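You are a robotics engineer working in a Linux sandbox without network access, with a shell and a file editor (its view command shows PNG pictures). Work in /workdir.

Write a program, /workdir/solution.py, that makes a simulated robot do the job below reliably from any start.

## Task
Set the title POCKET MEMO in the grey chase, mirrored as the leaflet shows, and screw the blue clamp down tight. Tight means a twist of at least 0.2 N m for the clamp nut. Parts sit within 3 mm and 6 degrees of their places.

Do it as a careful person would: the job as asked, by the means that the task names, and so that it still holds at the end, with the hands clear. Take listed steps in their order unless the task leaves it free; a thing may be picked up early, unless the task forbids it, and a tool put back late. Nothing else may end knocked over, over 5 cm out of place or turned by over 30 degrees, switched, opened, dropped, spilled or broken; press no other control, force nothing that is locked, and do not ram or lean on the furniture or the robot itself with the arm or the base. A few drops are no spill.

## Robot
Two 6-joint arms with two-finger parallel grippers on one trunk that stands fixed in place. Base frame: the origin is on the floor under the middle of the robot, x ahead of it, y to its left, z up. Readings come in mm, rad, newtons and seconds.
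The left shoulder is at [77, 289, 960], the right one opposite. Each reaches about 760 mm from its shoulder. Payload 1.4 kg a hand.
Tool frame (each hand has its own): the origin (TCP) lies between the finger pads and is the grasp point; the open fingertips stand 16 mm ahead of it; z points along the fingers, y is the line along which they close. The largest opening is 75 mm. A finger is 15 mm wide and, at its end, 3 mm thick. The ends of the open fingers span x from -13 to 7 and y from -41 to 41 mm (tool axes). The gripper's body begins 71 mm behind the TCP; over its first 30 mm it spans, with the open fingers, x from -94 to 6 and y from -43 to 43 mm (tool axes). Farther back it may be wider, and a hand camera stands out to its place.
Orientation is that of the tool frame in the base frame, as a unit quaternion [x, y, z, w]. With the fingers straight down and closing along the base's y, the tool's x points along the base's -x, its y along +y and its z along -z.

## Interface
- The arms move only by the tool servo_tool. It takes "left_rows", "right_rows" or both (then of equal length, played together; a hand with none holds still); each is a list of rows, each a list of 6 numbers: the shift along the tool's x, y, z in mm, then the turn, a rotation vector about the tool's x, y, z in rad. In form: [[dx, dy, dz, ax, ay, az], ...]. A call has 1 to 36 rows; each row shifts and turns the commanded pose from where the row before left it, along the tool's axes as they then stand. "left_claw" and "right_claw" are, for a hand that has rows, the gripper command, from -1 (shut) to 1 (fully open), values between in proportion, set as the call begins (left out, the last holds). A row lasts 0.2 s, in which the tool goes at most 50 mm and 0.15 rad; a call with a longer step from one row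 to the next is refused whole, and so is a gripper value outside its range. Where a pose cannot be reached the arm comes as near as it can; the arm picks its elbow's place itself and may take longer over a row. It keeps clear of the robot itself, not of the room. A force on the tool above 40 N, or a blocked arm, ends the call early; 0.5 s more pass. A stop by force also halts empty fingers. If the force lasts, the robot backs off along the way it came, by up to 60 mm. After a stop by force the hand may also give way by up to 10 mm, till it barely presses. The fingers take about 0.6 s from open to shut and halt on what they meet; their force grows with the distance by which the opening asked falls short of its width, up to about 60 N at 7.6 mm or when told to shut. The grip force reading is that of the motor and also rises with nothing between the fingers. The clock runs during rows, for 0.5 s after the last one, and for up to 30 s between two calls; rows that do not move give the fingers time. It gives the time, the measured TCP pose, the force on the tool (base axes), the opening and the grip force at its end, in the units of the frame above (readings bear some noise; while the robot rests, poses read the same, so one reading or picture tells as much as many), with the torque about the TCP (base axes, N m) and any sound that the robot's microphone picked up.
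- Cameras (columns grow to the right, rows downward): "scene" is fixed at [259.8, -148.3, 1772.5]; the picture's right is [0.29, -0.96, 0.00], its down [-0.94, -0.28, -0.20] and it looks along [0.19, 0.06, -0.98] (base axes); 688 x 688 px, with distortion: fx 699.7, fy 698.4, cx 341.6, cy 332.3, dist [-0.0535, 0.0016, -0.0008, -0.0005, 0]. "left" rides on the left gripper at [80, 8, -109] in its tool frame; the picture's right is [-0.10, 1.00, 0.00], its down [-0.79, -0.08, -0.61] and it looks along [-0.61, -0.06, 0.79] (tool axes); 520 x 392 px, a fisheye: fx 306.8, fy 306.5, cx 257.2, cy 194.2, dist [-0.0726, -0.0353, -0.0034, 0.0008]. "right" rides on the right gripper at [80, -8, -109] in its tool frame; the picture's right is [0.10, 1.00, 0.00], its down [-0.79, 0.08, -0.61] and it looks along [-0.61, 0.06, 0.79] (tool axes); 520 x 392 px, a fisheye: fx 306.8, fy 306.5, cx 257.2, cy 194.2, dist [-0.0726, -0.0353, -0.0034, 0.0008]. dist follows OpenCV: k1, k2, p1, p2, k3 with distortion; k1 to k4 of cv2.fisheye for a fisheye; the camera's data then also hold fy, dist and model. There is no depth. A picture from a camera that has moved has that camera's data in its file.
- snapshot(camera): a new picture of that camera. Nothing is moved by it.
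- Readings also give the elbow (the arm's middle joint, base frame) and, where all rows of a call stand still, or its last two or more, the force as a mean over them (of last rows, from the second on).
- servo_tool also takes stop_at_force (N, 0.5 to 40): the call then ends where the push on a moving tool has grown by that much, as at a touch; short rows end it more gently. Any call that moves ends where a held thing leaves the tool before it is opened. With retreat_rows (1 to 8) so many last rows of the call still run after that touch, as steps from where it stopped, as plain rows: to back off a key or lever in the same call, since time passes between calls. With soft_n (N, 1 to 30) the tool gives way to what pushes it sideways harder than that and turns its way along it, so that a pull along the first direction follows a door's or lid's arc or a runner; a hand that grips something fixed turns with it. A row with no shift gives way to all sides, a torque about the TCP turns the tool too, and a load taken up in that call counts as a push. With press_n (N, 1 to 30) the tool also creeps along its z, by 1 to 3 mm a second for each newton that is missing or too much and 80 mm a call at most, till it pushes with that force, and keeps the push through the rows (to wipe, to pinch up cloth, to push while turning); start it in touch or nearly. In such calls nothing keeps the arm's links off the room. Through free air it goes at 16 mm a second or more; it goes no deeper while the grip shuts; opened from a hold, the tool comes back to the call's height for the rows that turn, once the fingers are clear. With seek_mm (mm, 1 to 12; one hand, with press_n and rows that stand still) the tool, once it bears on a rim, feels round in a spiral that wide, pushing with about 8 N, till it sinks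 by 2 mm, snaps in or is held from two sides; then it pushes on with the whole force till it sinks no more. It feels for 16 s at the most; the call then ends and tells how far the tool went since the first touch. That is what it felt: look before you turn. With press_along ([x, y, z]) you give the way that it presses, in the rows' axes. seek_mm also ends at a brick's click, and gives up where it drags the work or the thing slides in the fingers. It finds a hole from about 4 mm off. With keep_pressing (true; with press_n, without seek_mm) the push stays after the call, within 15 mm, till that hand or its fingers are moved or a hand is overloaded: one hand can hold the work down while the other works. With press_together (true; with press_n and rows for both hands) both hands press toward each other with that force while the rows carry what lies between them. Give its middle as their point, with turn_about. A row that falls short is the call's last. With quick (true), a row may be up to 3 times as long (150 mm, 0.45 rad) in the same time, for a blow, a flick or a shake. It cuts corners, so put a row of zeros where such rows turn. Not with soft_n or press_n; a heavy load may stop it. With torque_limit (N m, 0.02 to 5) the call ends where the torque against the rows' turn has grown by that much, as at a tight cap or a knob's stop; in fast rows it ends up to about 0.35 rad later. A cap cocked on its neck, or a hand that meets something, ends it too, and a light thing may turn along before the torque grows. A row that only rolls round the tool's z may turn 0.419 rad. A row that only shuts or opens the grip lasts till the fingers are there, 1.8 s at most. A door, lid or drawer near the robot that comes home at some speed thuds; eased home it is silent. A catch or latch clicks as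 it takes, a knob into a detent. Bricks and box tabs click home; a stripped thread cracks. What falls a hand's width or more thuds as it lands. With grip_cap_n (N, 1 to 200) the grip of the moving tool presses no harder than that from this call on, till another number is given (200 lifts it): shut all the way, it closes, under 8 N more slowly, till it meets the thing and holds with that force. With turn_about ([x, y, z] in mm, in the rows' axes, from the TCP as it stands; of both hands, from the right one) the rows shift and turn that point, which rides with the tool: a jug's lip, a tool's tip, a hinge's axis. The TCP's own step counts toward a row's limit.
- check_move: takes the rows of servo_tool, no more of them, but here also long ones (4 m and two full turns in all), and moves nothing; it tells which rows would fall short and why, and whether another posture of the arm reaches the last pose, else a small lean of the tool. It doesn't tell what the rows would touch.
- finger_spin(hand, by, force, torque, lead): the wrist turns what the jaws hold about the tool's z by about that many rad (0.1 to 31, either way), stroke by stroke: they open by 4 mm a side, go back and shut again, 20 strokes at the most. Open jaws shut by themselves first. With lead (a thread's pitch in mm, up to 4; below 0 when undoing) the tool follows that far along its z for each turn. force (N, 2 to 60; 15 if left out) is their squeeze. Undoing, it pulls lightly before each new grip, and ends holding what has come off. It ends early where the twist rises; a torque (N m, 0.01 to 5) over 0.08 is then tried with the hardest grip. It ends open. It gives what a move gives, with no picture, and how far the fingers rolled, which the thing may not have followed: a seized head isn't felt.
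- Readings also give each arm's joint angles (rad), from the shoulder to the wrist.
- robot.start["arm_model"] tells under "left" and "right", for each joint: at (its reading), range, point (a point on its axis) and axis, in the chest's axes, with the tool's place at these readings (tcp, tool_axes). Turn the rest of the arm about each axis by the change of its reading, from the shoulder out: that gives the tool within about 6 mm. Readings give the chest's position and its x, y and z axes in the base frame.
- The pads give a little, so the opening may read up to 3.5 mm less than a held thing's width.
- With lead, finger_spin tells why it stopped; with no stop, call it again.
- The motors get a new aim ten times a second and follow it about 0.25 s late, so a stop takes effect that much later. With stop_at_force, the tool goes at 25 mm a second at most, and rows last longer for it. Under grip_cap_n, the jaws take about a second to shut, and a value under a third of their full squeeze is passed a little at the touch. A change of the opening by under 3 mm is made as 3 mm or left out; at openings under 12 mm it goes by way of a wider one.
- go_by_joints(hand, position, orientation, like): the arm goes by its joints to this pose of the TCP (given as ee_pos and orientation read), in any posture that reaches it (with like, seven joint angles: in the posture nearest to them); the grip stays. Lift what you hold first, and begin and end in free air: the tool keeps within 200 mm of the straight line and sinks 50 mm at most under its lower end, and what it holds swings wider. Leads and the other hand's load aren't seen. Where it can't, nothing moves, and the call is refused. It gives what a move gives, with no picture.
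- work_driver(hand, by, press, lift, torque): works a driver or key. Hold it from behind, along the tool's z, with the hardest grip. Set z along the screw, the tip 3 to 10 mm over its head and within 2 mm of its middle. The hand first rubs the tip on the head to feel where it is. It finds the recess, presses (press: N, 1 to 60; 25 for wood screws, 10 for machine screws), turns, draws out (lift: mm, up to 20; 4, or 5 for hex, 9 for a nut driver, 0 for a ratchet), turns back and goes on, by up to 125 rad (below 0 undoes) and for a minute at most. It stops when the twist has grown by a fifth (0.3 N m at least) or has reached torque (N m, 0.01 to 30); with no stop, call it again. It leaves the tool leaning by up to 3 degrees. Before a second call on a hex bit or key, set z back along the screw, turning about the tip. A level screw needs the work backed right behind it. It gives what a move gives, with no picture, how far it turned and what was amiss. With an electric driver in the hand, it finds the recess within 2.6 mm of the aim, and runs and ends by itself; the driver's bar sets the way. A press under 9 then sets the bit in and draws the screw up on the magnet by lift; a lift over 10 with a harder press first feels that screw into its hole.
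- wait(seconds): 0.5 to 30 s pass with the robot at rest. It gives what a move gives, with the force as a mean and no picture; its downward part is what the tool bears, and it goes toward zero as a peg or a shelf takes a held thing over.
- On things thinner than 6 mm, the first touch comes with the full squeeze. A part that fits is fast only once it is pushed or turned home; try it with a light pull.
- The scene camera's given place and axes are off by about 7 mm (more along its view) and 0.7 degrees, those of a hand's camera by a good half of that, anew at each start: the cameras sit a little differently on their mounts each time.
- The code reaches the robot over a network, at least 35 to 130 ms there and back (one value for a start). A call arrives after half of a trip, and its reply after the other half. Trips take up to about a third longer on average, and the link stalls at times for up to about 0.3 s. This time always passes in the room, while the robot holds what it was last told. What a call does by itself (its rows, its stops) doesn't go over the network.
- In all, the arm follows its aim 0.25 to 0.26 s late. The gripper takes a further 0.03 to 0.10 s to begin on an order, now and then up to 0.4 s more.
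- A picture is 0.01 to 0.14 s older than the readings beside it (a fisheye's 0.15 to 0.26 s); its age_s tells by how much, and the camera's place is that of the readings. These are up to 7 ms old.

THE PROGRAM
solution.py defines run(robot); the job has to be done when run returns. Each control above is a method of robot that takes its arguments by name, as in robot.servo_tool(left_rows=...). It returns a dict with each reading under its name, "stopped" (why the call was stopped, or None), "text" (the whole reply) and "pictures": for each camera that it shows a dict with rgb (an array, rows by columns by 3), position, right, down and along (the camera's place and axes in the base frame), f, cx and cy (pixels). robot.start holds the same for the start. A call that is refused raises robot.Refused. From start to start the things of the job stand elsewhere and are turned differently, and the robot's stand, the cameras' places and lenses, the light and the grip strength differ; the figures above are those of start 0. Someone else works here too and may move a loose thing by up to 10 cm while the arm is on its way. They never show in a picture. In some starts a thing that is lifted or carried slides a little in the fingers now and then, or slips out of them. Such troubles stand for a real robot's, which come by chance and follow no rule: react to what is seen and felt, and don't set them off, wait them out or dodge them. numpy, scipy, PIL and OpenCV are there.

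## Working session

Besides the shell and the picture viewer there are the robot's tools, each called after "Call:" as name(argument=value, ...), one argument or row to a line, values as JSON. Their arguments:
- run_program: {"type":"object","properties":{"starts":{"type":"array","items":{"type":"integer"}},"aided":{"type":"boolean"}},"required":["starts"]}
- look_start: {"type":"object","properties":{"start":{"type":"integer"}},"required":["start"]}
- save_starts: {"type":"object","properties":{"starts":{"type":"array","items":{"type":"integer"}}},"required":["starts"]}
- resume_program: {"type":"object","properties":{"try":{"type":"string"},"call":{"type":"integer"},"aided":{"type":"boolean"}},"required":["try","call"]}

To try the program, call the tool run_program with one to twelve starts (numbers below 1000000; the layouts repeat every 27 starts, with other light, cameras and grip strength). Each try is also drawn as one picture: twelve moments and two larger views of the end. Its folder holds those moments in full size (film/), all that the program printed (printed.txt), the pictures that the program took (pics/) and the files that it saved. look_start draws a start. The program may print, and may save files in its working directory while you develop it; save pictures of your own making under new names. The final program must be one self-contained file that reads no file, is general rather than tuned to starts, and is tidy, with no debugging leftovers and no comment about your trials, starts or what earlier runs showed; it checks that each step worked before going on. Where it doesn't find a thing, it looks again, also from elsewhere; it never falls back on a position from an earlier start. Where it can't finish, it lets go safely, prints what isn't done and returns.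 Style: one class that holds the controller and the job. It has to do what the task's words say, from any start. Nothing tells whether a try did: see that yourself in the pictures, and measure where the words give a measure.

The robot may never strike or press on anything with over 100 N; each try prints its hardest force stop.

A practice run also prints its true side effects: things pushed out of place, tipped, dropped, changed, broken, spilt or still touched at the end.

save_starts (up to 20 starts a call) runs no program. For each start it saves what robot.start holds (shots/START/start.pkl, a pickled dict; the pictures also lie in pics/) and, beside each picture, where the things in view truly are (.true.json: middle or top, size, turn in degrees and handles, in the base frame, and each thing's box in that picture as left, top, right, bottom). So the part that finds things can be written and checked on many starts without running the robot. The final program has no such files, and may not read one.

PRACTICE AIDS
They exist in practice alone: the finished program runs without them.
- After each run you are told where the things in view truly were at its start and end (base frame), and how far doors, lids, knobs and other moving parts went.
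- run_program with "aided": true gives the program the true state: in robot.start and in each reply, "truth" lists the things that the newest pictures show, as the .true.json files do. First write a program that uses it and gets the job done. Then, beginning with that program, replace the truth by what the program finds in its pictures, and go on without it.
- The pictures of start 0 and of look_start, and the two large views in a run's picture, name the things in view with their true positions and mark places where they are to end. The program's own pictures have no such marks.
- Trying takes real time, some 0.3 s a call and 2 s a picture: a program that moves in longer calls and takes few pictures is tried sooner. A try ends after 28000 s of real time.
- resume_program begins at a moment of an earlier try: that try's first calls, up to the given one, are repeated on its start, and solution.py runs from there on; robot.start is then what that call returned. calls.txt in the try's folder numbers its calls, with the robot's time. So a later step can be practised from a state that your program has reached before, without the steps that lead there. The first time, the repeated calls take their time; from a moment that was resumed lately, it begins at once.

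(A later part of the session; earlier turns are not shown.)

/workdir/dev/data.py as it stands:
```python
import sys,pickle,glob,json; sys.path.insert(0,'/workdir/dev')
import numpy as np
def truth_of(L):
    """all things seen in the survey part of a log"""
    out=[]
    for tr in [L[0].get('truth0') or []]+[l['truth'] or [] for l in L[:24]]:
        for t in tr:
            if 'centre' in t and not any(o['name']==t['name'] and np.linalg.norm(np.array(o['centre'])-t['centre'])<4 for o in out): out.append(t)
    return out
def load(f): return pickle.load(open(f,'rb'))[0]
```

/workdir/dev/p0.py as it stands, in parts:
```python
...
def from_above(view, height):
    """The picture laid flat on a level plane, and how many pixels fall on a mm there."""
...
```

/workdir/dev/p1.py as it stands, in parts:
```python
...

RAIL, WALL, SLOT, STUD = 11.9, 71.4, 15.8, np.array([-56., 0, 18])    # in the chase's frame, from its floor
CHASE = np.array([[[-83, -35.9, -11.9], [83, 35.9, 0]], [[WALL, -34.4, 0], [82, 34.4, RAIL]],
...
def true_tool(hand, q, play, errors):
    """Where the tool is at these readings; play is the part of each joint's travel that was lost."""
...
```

View /workdir/v/a.png

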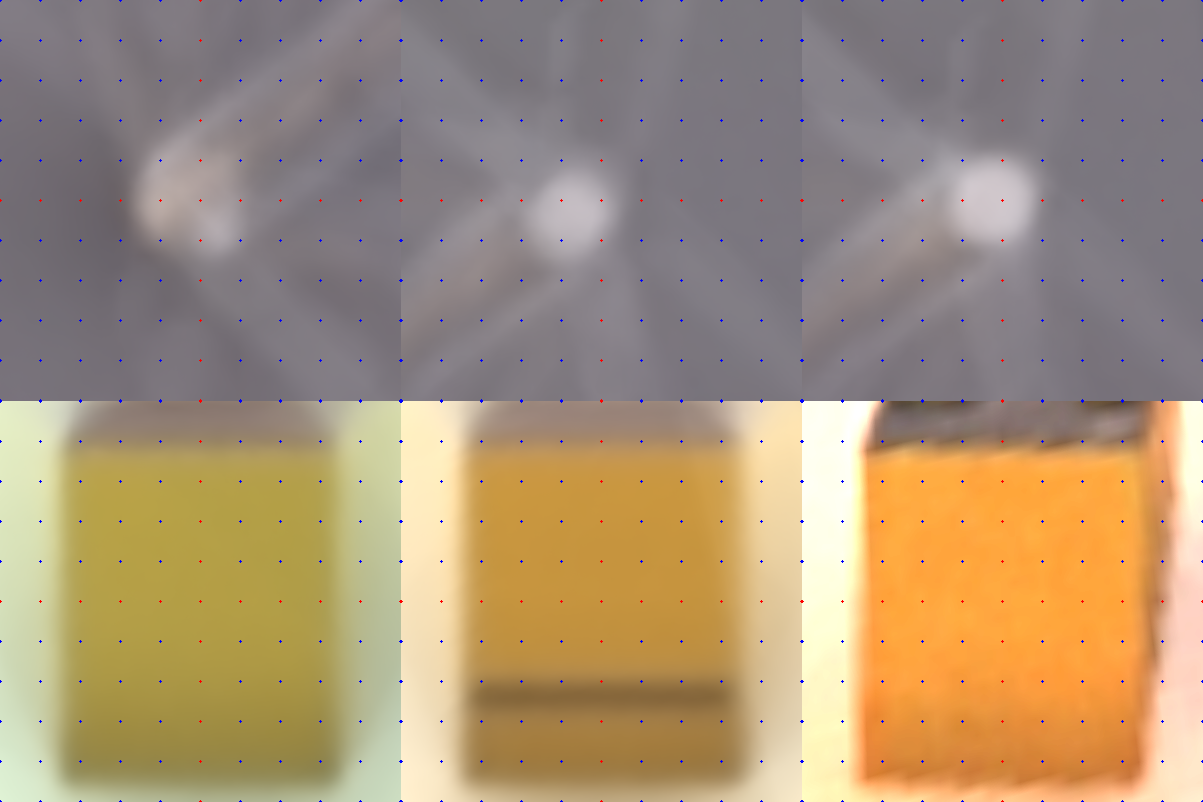

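```bash
cd /workdir
cd dev; sed -i 's/np.array(\[-56., 0, 18\])/np.array([-56.5, 0, 17])/' p1.py; cat > a.py <<'E'
from est import *
ims=[]
for s in sys.argv[1:]:
    f,V,things,marks,x=pickle.load(open(f'/workdir/runs/009_start{s}/cal.pkl','rb'))
    P,Dt=map(np.array,zip(*[from_above(v,744) for v in V]))
    w=np.where(Dt>.3,Dt**4,0)[...,None]
    im=((P*w).sum(0)/(w.sum(0)+1e-9)).astype(np.uint8)[::-1,::-1,::-1]
    ims.append(im)
cv2.imwrite('/workdir/v/a.png',cv2.resize(np.vstack([np.hstack(ims[i:i+2]) for i in range(0,len(ims),2)]),None,fx=.7,fy=.7,interpolation=cv2.INTER_AREA))
E
python3 a.py 108 113 125 130 133 132
```

```text
(no output)
```

View /workdir/v/a.png

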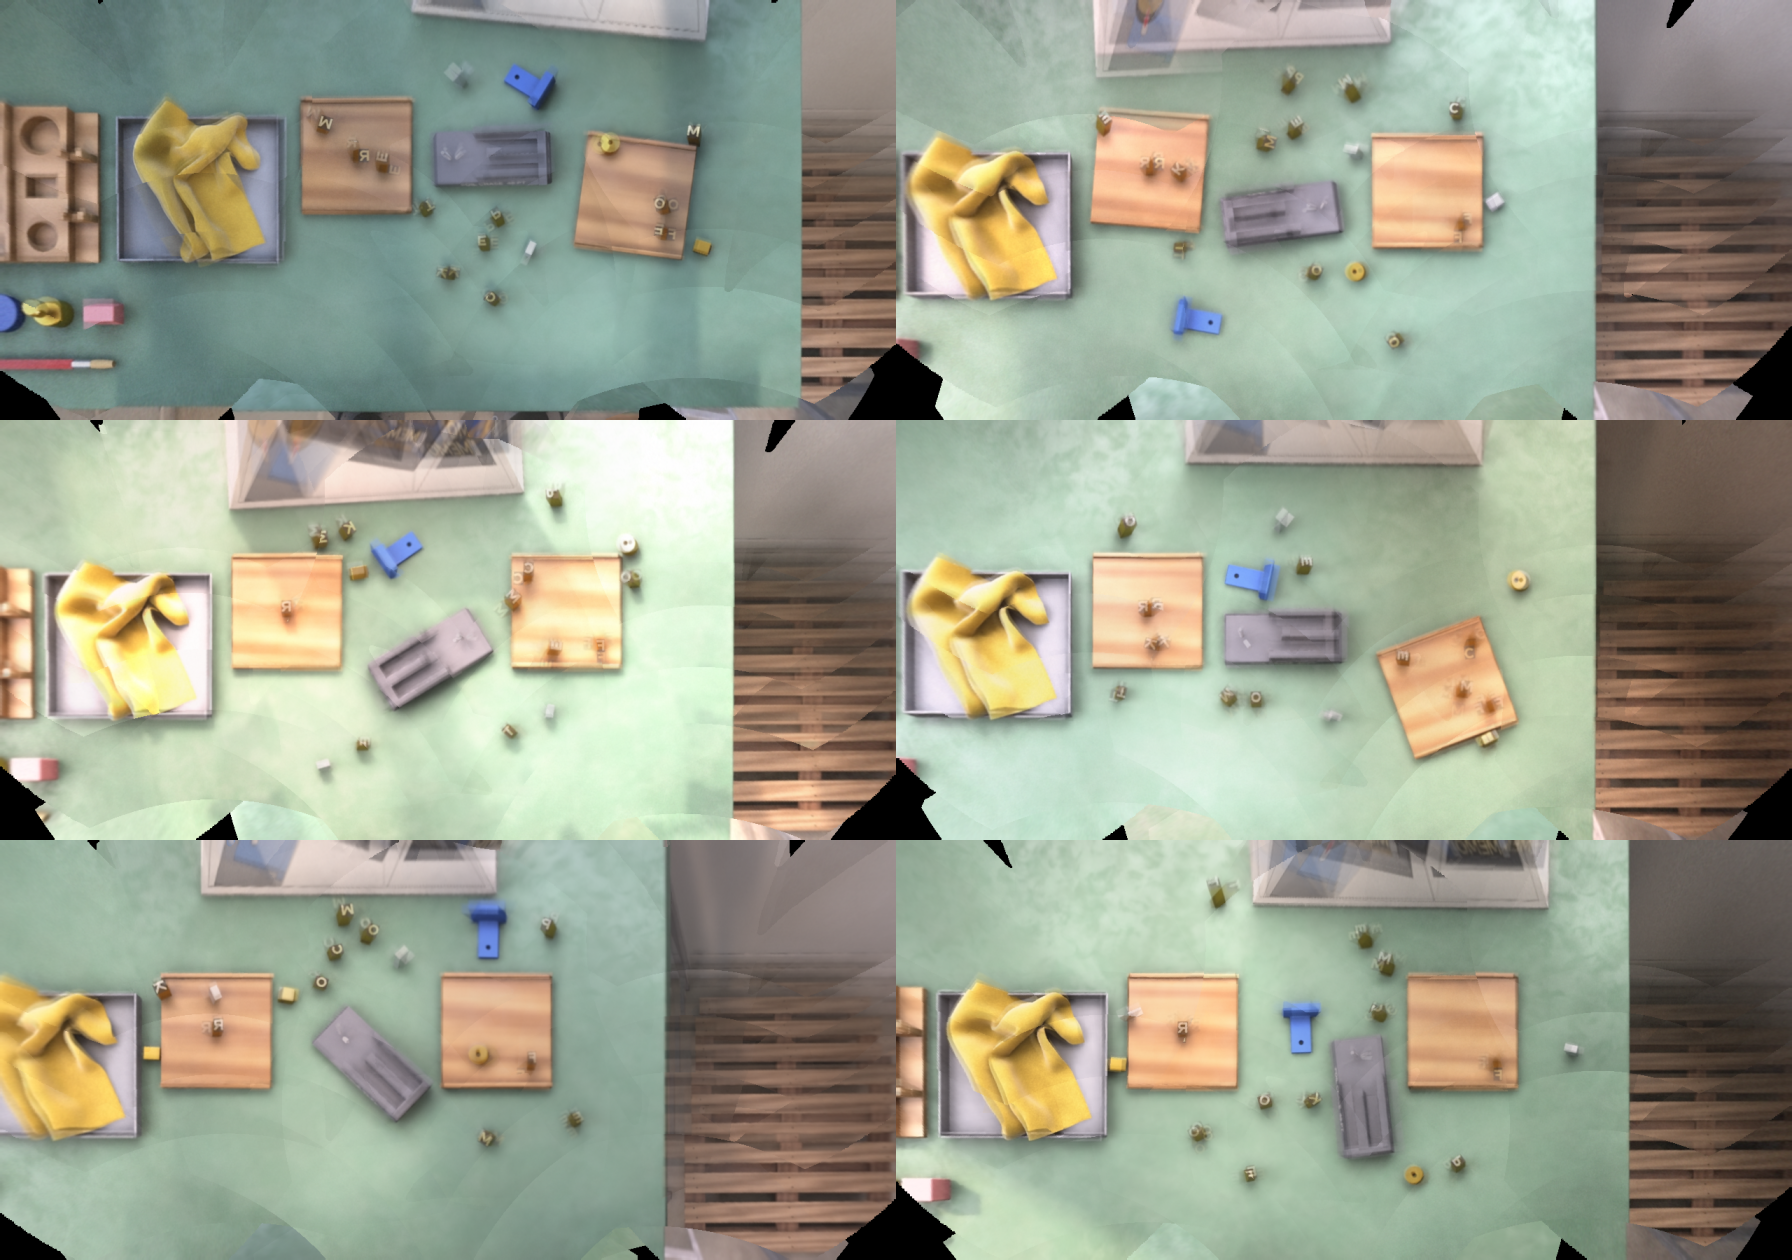

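```bash
cd /workdir; ls; ls dev; wc -l dev/*.py; cat dev/p0.py
```

```text
dev
pics
runs
shots
solution.py
start0
v
__pycache__
a.py
ard.py
ard2.py
cal.py
chasefit.pkl
data.py
err.py
est.py
ex.py
fing.pkl
fing.py
fitchase.py
geo.py
hyst.py
kin.py
kin2.py
p0.py
p1.py
shapes.pkl
survey_exp.py
t1.py
vis.py
vis_log.py
    9 dev/a.py
   53 dev/ard.py
   53 dev/ard2.py
   40 dev/cal.py
   10 dev/data.py
   12 dev/err.py
   92 dev/est.py
   46 dev/ex.py
   40 dev/fing.py
   72 dev/fitchase.py
   40 dev/geo.py
   28 dev/hyst.py
   30 dev/kin.py
   84 dev/kin2.py
  273 dev/p0.py
  216 dev/p1.py
   26 dev/survey_exp.py
   22 dev/t1.py
   74 dev/vis.py
   74 dev/vis_log.py
 1294 total
"""Sets the title POCKET MEMO in the chase and screws the clamp down.

Lengths are in mm, angles in rad, poses are 4 x 4 matrices in the base frame.
"""
from types import SimpleNamespace as Record

import cv2
import numpy as np
from numpy import pi, radians
from numpy.linalg import inv, norm
from scipy import ndimage
from scipy.spatial.transform import Rotation

# ---------------------------------------------------------------- geometry

X, Y, Z = np.eye(3)


def rot(vector):
    """Rotation matrices of one or many rotation vectors."""
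    vector = np.asarray(vector, float)
    return Rotation.from_rotvec(vector.reshape(-1, 3)).as_matrix().reshape(vector.shape + (3,))


def about(axis, angle):
    return rot(np.multiply.outer(angle, axis))


def frame(R=np.eye(3), p=(0, 0, 0)):
    p = np.asarray(p, float)
    T = np.zeros(np.broadcast_shapes(R.shape[:-2], p.shape[:-1]) + (4, 4))
    T[..., :3, :3], T[..., :3, 3], T[..., 3, 3] = R, p, 1
    return T


def carry(T, points):
    """Points of a frame, given in its parent; many frames give many sets of points."""
    return np.asarray(points) @ np.swapaxes(T[..., :3, :3], -1, -2) + (T[..., None, :3, 3] if T.ndim > 2 else T[:3, 3])


def nudged(T, step):
    """The pose shifted, and turned about its own origin, along the parent's axes."""
    step = np.asarray(step, float)
    return frame(rot(step[..., 3:]) @ T[..., :3, :3], T[..., :3, 3] + step[..., :3])


def between(A, B):
    """The step that nudges A to B."""
    R = B[..., :3, :3] @ np.swapaxes(A[..., :3, :3], -1, -2)
    turn = Rotation.from_matrix(R.reshape(-1, 3, 3)).as_rotvec().reshape(R.shape[:-1])
    return np.concatenate([B[..., :3, 3] - A[..., :3, 3], turn], -1)


def shifted(T, shift):
    return frame(T[..., :3, :3], T[..., :3, 3] + shift)


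def heading(vector):
    return np.arctan2(vector[..., 1], vector[..., 0])


def wrapped(angle, period=2 * pi):
    return (angle + period / 2) % period - period / 2


def grid(*axes):
    return np.stack(np.meshgrid(*axes, indexing='ij'), -1).astype(float)


def span(half, step):
    return np.arange(-round(half / step), round(half / step) + 1) * step


# ---------------------------------------------------------------- the arms

SIDE = {'left': 1, 'right': -1}
SHOULDER = {hand: np.array([60., 300 * side, 960]) for hand, side in SIDE.items()}
UPPER_ARM, FOREARM, ELBOW_BEND, WRIST, TCP = 264, 252.24, .2401, 74, np.array([44, 0, 166.25])
DOWN = np.diag([-1., 1, -1])
LOWEST = np.array([-2.5, -1.53, .27, -1.53, -1.53, -2.055])
HIGHEST = np.array([2.5, 2.05, 3.05, 1.53, 1.53, 2.055])
STIFFNESS = np.array([80, 80, 80, 10, 10, 10]) * 1e3    # N mm / rad
FRICTION = np.array([6, 22, 16, 10, 8, 10]) * 1e-3      # how far a joint trails its command
PLAY = np.array([2.2, 0, 0, 0, 1.8, 2.8]) * 1e-3        # lost at each change of direction, unseen by the readings
SLACK = np.array([1.6, 1.5, 1.2, 2.7, 1.7, 2.2]) * 1e-3  # what remains unknown of a joint in any one posture


def forward(hand, q):
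    """Tool pose for the joints: swing, shoulder, elbow, wrist pitch, wrist yaw, roll."""
    swing, shoulder, elbow, pitch, yaw, roll = np.moveaxis(q, -1, 0)
    links = ((UPPER_ARM, shoulder), (FOREARM, shoulder + elbow - ELBOW_BEND), (WRIST, shoulder + elbow + pitch))
    out = 20 + sum(length * np.sin(angle) for length, angle in links)
    up = sum(length * np.cos(angle) for length, angle in links)
    R = about(Z, swing) @ about(Y, links[2][1] - pi) @ about(X, yaw) @ about(Z, roll) @ DOWN
    return frame(R, SHOULDER[hand] + np.stack([out * np.cos(swing), out * np.sin(swing), up], -1) + R @ TCP)


def inverse(hand, T):
    """Joints for a tool pose; out of reach the elbow comes out beyond its limit."""
    R = T[..., :3, :3]
    wrist = T[..., :3, 3] - R @ TCP - SHOULDER[hand]
    swing = heading(wrist)
    M = about(Z, -swing) @ R @ DOWN
    tilt = pi + np.arctan2(M[..., 0, 2], M[..., 2, 2])
    out = norm(wrist[..., :2], axis=-1) - 20 - WRIST * np.sin(tilt)
    up = wrist[..., 2] - WRIST * np.cos(tilt)
    cosine = (out ** 2 + up ** 2 - UPPER_ARM ** 2 - FOREARM ** 2) / (2 * UPPER_ARM * FOREARM)
    bend = np.arccos(np.clip(cosine, -1, 1))
    shoulder = np.arctan2(out, up) - np.arctan2(FOREARM * np.sin(bend), UPPER_ARM + FOREARM * np.cos(bend))
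    elbow = bend + ELBOW_BEND - np.maximum(cosine - 1, 0)
    return np.stack([swing, shoulder, elbow, tilt - shoulder - elbow, -np.arcsin(np.clip(M[..., 1, 2], -1, 1)),
                     np.arctan2(M[..., 1, 0], M[..., 1, 1])], -1)


def leeway(q):
    """How far the joints stay from their limits."""
    return np.minimum(q - LOWEST, HIGHEST - q).min(-1)


def jacobian(hand, q):
    return between(forward(hand, q), forward(hand, q + 1e-4 * np.eye(6))).T / 1e-4


def tool_axes(yaw, pitch=0.):
    """Fingers down, the camera behind them as seen along yaw; pitch swings the fingertips ahead."""
    return about(Z, yaw) @ about(Y, -np.asarray(pitch)) @ DOWN


# ---------------------------------------------------------------- the parts

TABLE, BOARD = 740., 8.
DEPTH, TYPE_HEIGHT, STROKE, CAP = 17., 23., 2.6, 6.5
WIDTH = dict(P=12, O=14, C=13, K=13, E=12, T=12, M=16, R=12, F=11, spacer=9)


def arc(x, y, radius, start, end):
    return [(x + radius * np.cos(a), y + radius * np.sin(a)) for a in radians(np.linspace(start, end, 17))]


GLYPHS = dict(  # half width and strokes of the mirrored faces
    P=(5.3, [[(4, -7), (4, 7)], [(4, 5.2)] + arc(-1.05, 2.25, 2.95, 90, 270) + [(4, -.7)]]),
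    O=(6.5, [arc(0, 0, 5.2, 0, 360)]),
    C=(5.6, [arc(-.9, 0, 5.2, -125, 125)]),
    K=(6.2, [[(4.8, -7), (4.8, 7)], [(3.8, -1.3), (-5, 7)], [(.5, 1), (-5.6, -7)]]),
    E=(5.15, [[(3.85, -7), (3.85, 7)], [(4, 5.2), (-6, 5.2)], [(4, 0), (-2.9, 0)], [(4, -5.2), (-6, -5.2)]]),
    T=(5.5, [[(0, -7), (0, 5)], [(-6, 5.2), (6, 5.2)]]),
    M=(7.3, [[(-6, -7), (-6, 7)], [(6, -7), (6, 7)], [(-5.6, 7), (0, -3.2), (5.6, 7)]]),
    R=(5.5, [[(4.2, -7), (4.2, 7)], [(4, 5.2)] + arc(-1.25, 2.25, 2.95, 90, 270) + [(4, -.7)],
             [(-.6, -1), (-4.6, -7)]]),
    F=(4.85, [[(3.55, -7), (3.55, 7)], [(4, 5.2), (-6, 5.2)], [(4, -.2), (-2.7, -.2)]]))


def glyph_image(letter, scale=10):
    """The glyph on a 24 mm square, indexed by x and y."""
    half, strokes = GLYPHS[letter]
    image = np.zeros((24 * scale + 1,) * 2, np.uint8)
    for stroke in strokes:
        corners = np.round((np.array(stroke)[:, ::-1] + 12) * scale).astype(np.int32)
        cv2.polylines(image, [corners], False, 1, round(STROKE * scale) - 1)
    return image * (abs(grid(*[span(12, 1 / scale)] * 2)) <= (half, CAP)).all(-1).astype(np.float32)


def glyph_bank(yaws):
    """Sample points, and for each letter and yaw the weights and the normalised pattern there."""
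    points = grid(span(10, 1), span(10, 1), [0]).reshape(-1, 3)
    points = points[norm(points, axis=1) < 10.1]
    local = (points @ about(Z, yaws))[..., :2]
    weights, patterns = [], []
    for letter in GLYPHS:
        image = cv2.GaussianBlur(glyph_image(letter), (0, 0), 7)
        pattern = ndimage.map_coordinates(image, np.moveaxis((local + 12) * 10, -1, 0), order=1)
        weight = np.clip((np.array([WIDTH[letter], DEPTH]) / 2 + .3 - abs(local)).min(-1), .04, 1)
        weight /= weight.sum(1, keepdims=True)
        pattern -= (weight * pattern).sum(1, keepdims=True)
        weights.append(weight)
        patterns.append(weight * pattern / np.sqrt((weight * pattern ** 2).sum(1, keepdims=True)))
    return Record(points=points, yaws=yaws, weights=np.float32(weights), patterns=np.float32(patterns))


BANK = glyph_bank(radians(np.arange(0, 360, 7.5)))


def glyph_match(samples):
    """Correlation and contrast of sampled brightness with every letter at every yaw."""
    weights, patterns = (a.reshape(-1, a.shape[-1]).T for a in (BANK.weights, BANK.patterns))
    samples = samples - samples.mean(-1, keepdims=True)
    spread = np.sqrt(np.maximum(samples ** 2 @ weights - (samples @ weights) ** 2, 0) + 4)
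    shape = samples.shape[:-1] + BANK.weights.shape[:2]
    return (samples @ patterns / spread).reshape(shape), spread.reshape(shape)


# ---------------------------------------------------------------- pictures

FINGER = np.array([[5.5, 2.5, 16], [-8, 2.5, 16], [6.5, 7, -13], [-28, 7, -13], [6.5, 23, -51], [-62, 23, -51],
                   [6.5, 23, -70], [-94, 23, -70]])    # outer corners of a finger's cross sections
CORNER, CELLS = np.array([170., -640.]), (600, 1280)   # the mapped part of the table, 1 mm a cell


def lens(view, angle):
    k, square = view.dist, angle * angle
    return angle * (1 + square * (k[0] + square * (k[1] + square * (k[2] + square * k[3]))))


def project(view, points, T=None):
    """Pixels of points given in the base frame, or in the frame T."""
    points = carry(inv(view.pose) if T is None else inv(view.pose) @ T, points)
    radius = np.hypot(points[..., 0], points[..., 1]) + 1e-9
    scale = lens(view, np.minimum(np.arctan2(radius, points[..., 2]), 1.25)) / radius
    return points[..., :2] * scale[..., None] * view.focal + view.centre


def sample(image, pixels, border=cv2.BORDER_REPLICATE):
    places = np.float32(pixels).reshape(-1, pixels.shape[-2], 2)
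    return cv2.remap(image, places, None, cv2.INTER_LINEAR, borderMode=border).reshape(pixels.shape[:-1] + image.shape[2:])


def clear(view, pixels):
    """Whether these pixels show the room, not the fingers or the picture's rim."""
    return sample(view.free, pixels, cv2.BORDER_CONSTANT) > .5


def free_pixels(view, tool, opening, margin):
    """Mask of what the hand leaves open; tool is the tool's pose in the base frame."""
    rows, columns = view.rgb.shape[:2]
    hidden = np.zeros((rows, columns), np.uint8)
    for side in (1, -1):
        for i in (0, 2, 4):
            outer = FINGER[i:i + 4]
            corners = (np.vstack([outer, outer * (1, 0, 1)]) + Y * opening / 2) * (1, side, 1)
            cv2.fillConvexPoly(hidden, cv2.convexHull(np.int32(project(view, corners, tool).round())), 1)
    hidden[int(view.centre[1] + .26 * view.focal[1]):] = 1
    hidden = cv2.dilate(hidden, cv2.getStructuringElement(cv2.MORPH_ELLIPSE, (2 * margin + 1,) * 2))
    inside = norm((grid(range(rows), range(columns))[..., ::-1] - view.centre) / view.focal, axis=-1) < .86
    return np.float32(np.pad((inside & (hidden == 0))[2:-2, 2:-2], 2))


def from_above(view, height):
    """The picture laid flat on a level plane, and how many pixels fall on a mm there."""
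    points = grid(*[CORNER[i] + np.arange(1.5, CELLS[i], 4) for i in (0, 1)], [height])[:, :, 0]
    ray = view.pose[:3, 3] - points
    detail = view.focal[0] * ray[..., 2] / (ray ** 2).sum(-1)
    pixels, detail = (cv2.resize(np.float32(a), CELLS[::-1]) for a in (project(view, points), detail))
    return sample(view.rgb, pixels), detail * clear(view, pixels)


def peaks(image, gap, least, most):
    """Cells of the strongest local maxima."""
    cells = np.argwhere((image > least) & (image >= cv2.dilate(image, np.ones((gap, gap)))))
    return cells[np.argsort(-image[tuple(cells.T)])[:most]]


def read_letters(view, height):
    """The glyphs that face up at about this height, each as its letter, pose and score."""
    picture, detail = from_above(view, height)
    red = np.float32(picture[..., 0])
    strokes = cv2.morphologyEx(cv2.GaussianBlur(red, (0, 0), .6), cv2.MORPH_TOPHAT, np.ones((5, 5)))
    gaps = cv2.morphologyEx(cv2.GaussianBlur(red, (0, 0), .6), cv2.MORPH_BLACKHAT, np.ones((9, 9)))
    usable = cv2.erode(detail, np.ones((13, 13))) > .5
    busy = np.sqrt(cv2.GaussianBlur(strokes, (0, 0), 4) * cv2.GaussianBlur(gaps, (0, 0), 4)) * usable
    found = []
    offsets = grid(span(4, 1), span(4, 1)).reshape(-1, 2)
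    for cell in peaks(busy, 11, 5, 40):
        scores, _ = glyph_match(sample(red, (cell + offsets[:, None] + BANK.points[:, :2])[..., ::-1]))
        if scores.max() < .55:
            continue
        cells = cell + offsets[scores.max((1, 2)).argmax()] + offsets / 4
        scores, spread = glyph_match(sample(red, (cells[:, None] + BANK.points[:, :2])[..., ::-1]))
        best = place, letter, yaw = np.unravel_index(scores.argmax(), scores.shape)
        if scores[best] > .7 and spread[best] > 8:
            pose = frame(about(Z, BANK.yaws[yaw]), [*(CORNER + cells[place]), height])
            found.append(Record(kind=list(GLYPHS)[letter], pose=pose, score=scores[best], view=view,
                                detail=detail[tuple(cell)], votes=scores.max((0, 2))))
    return found
```

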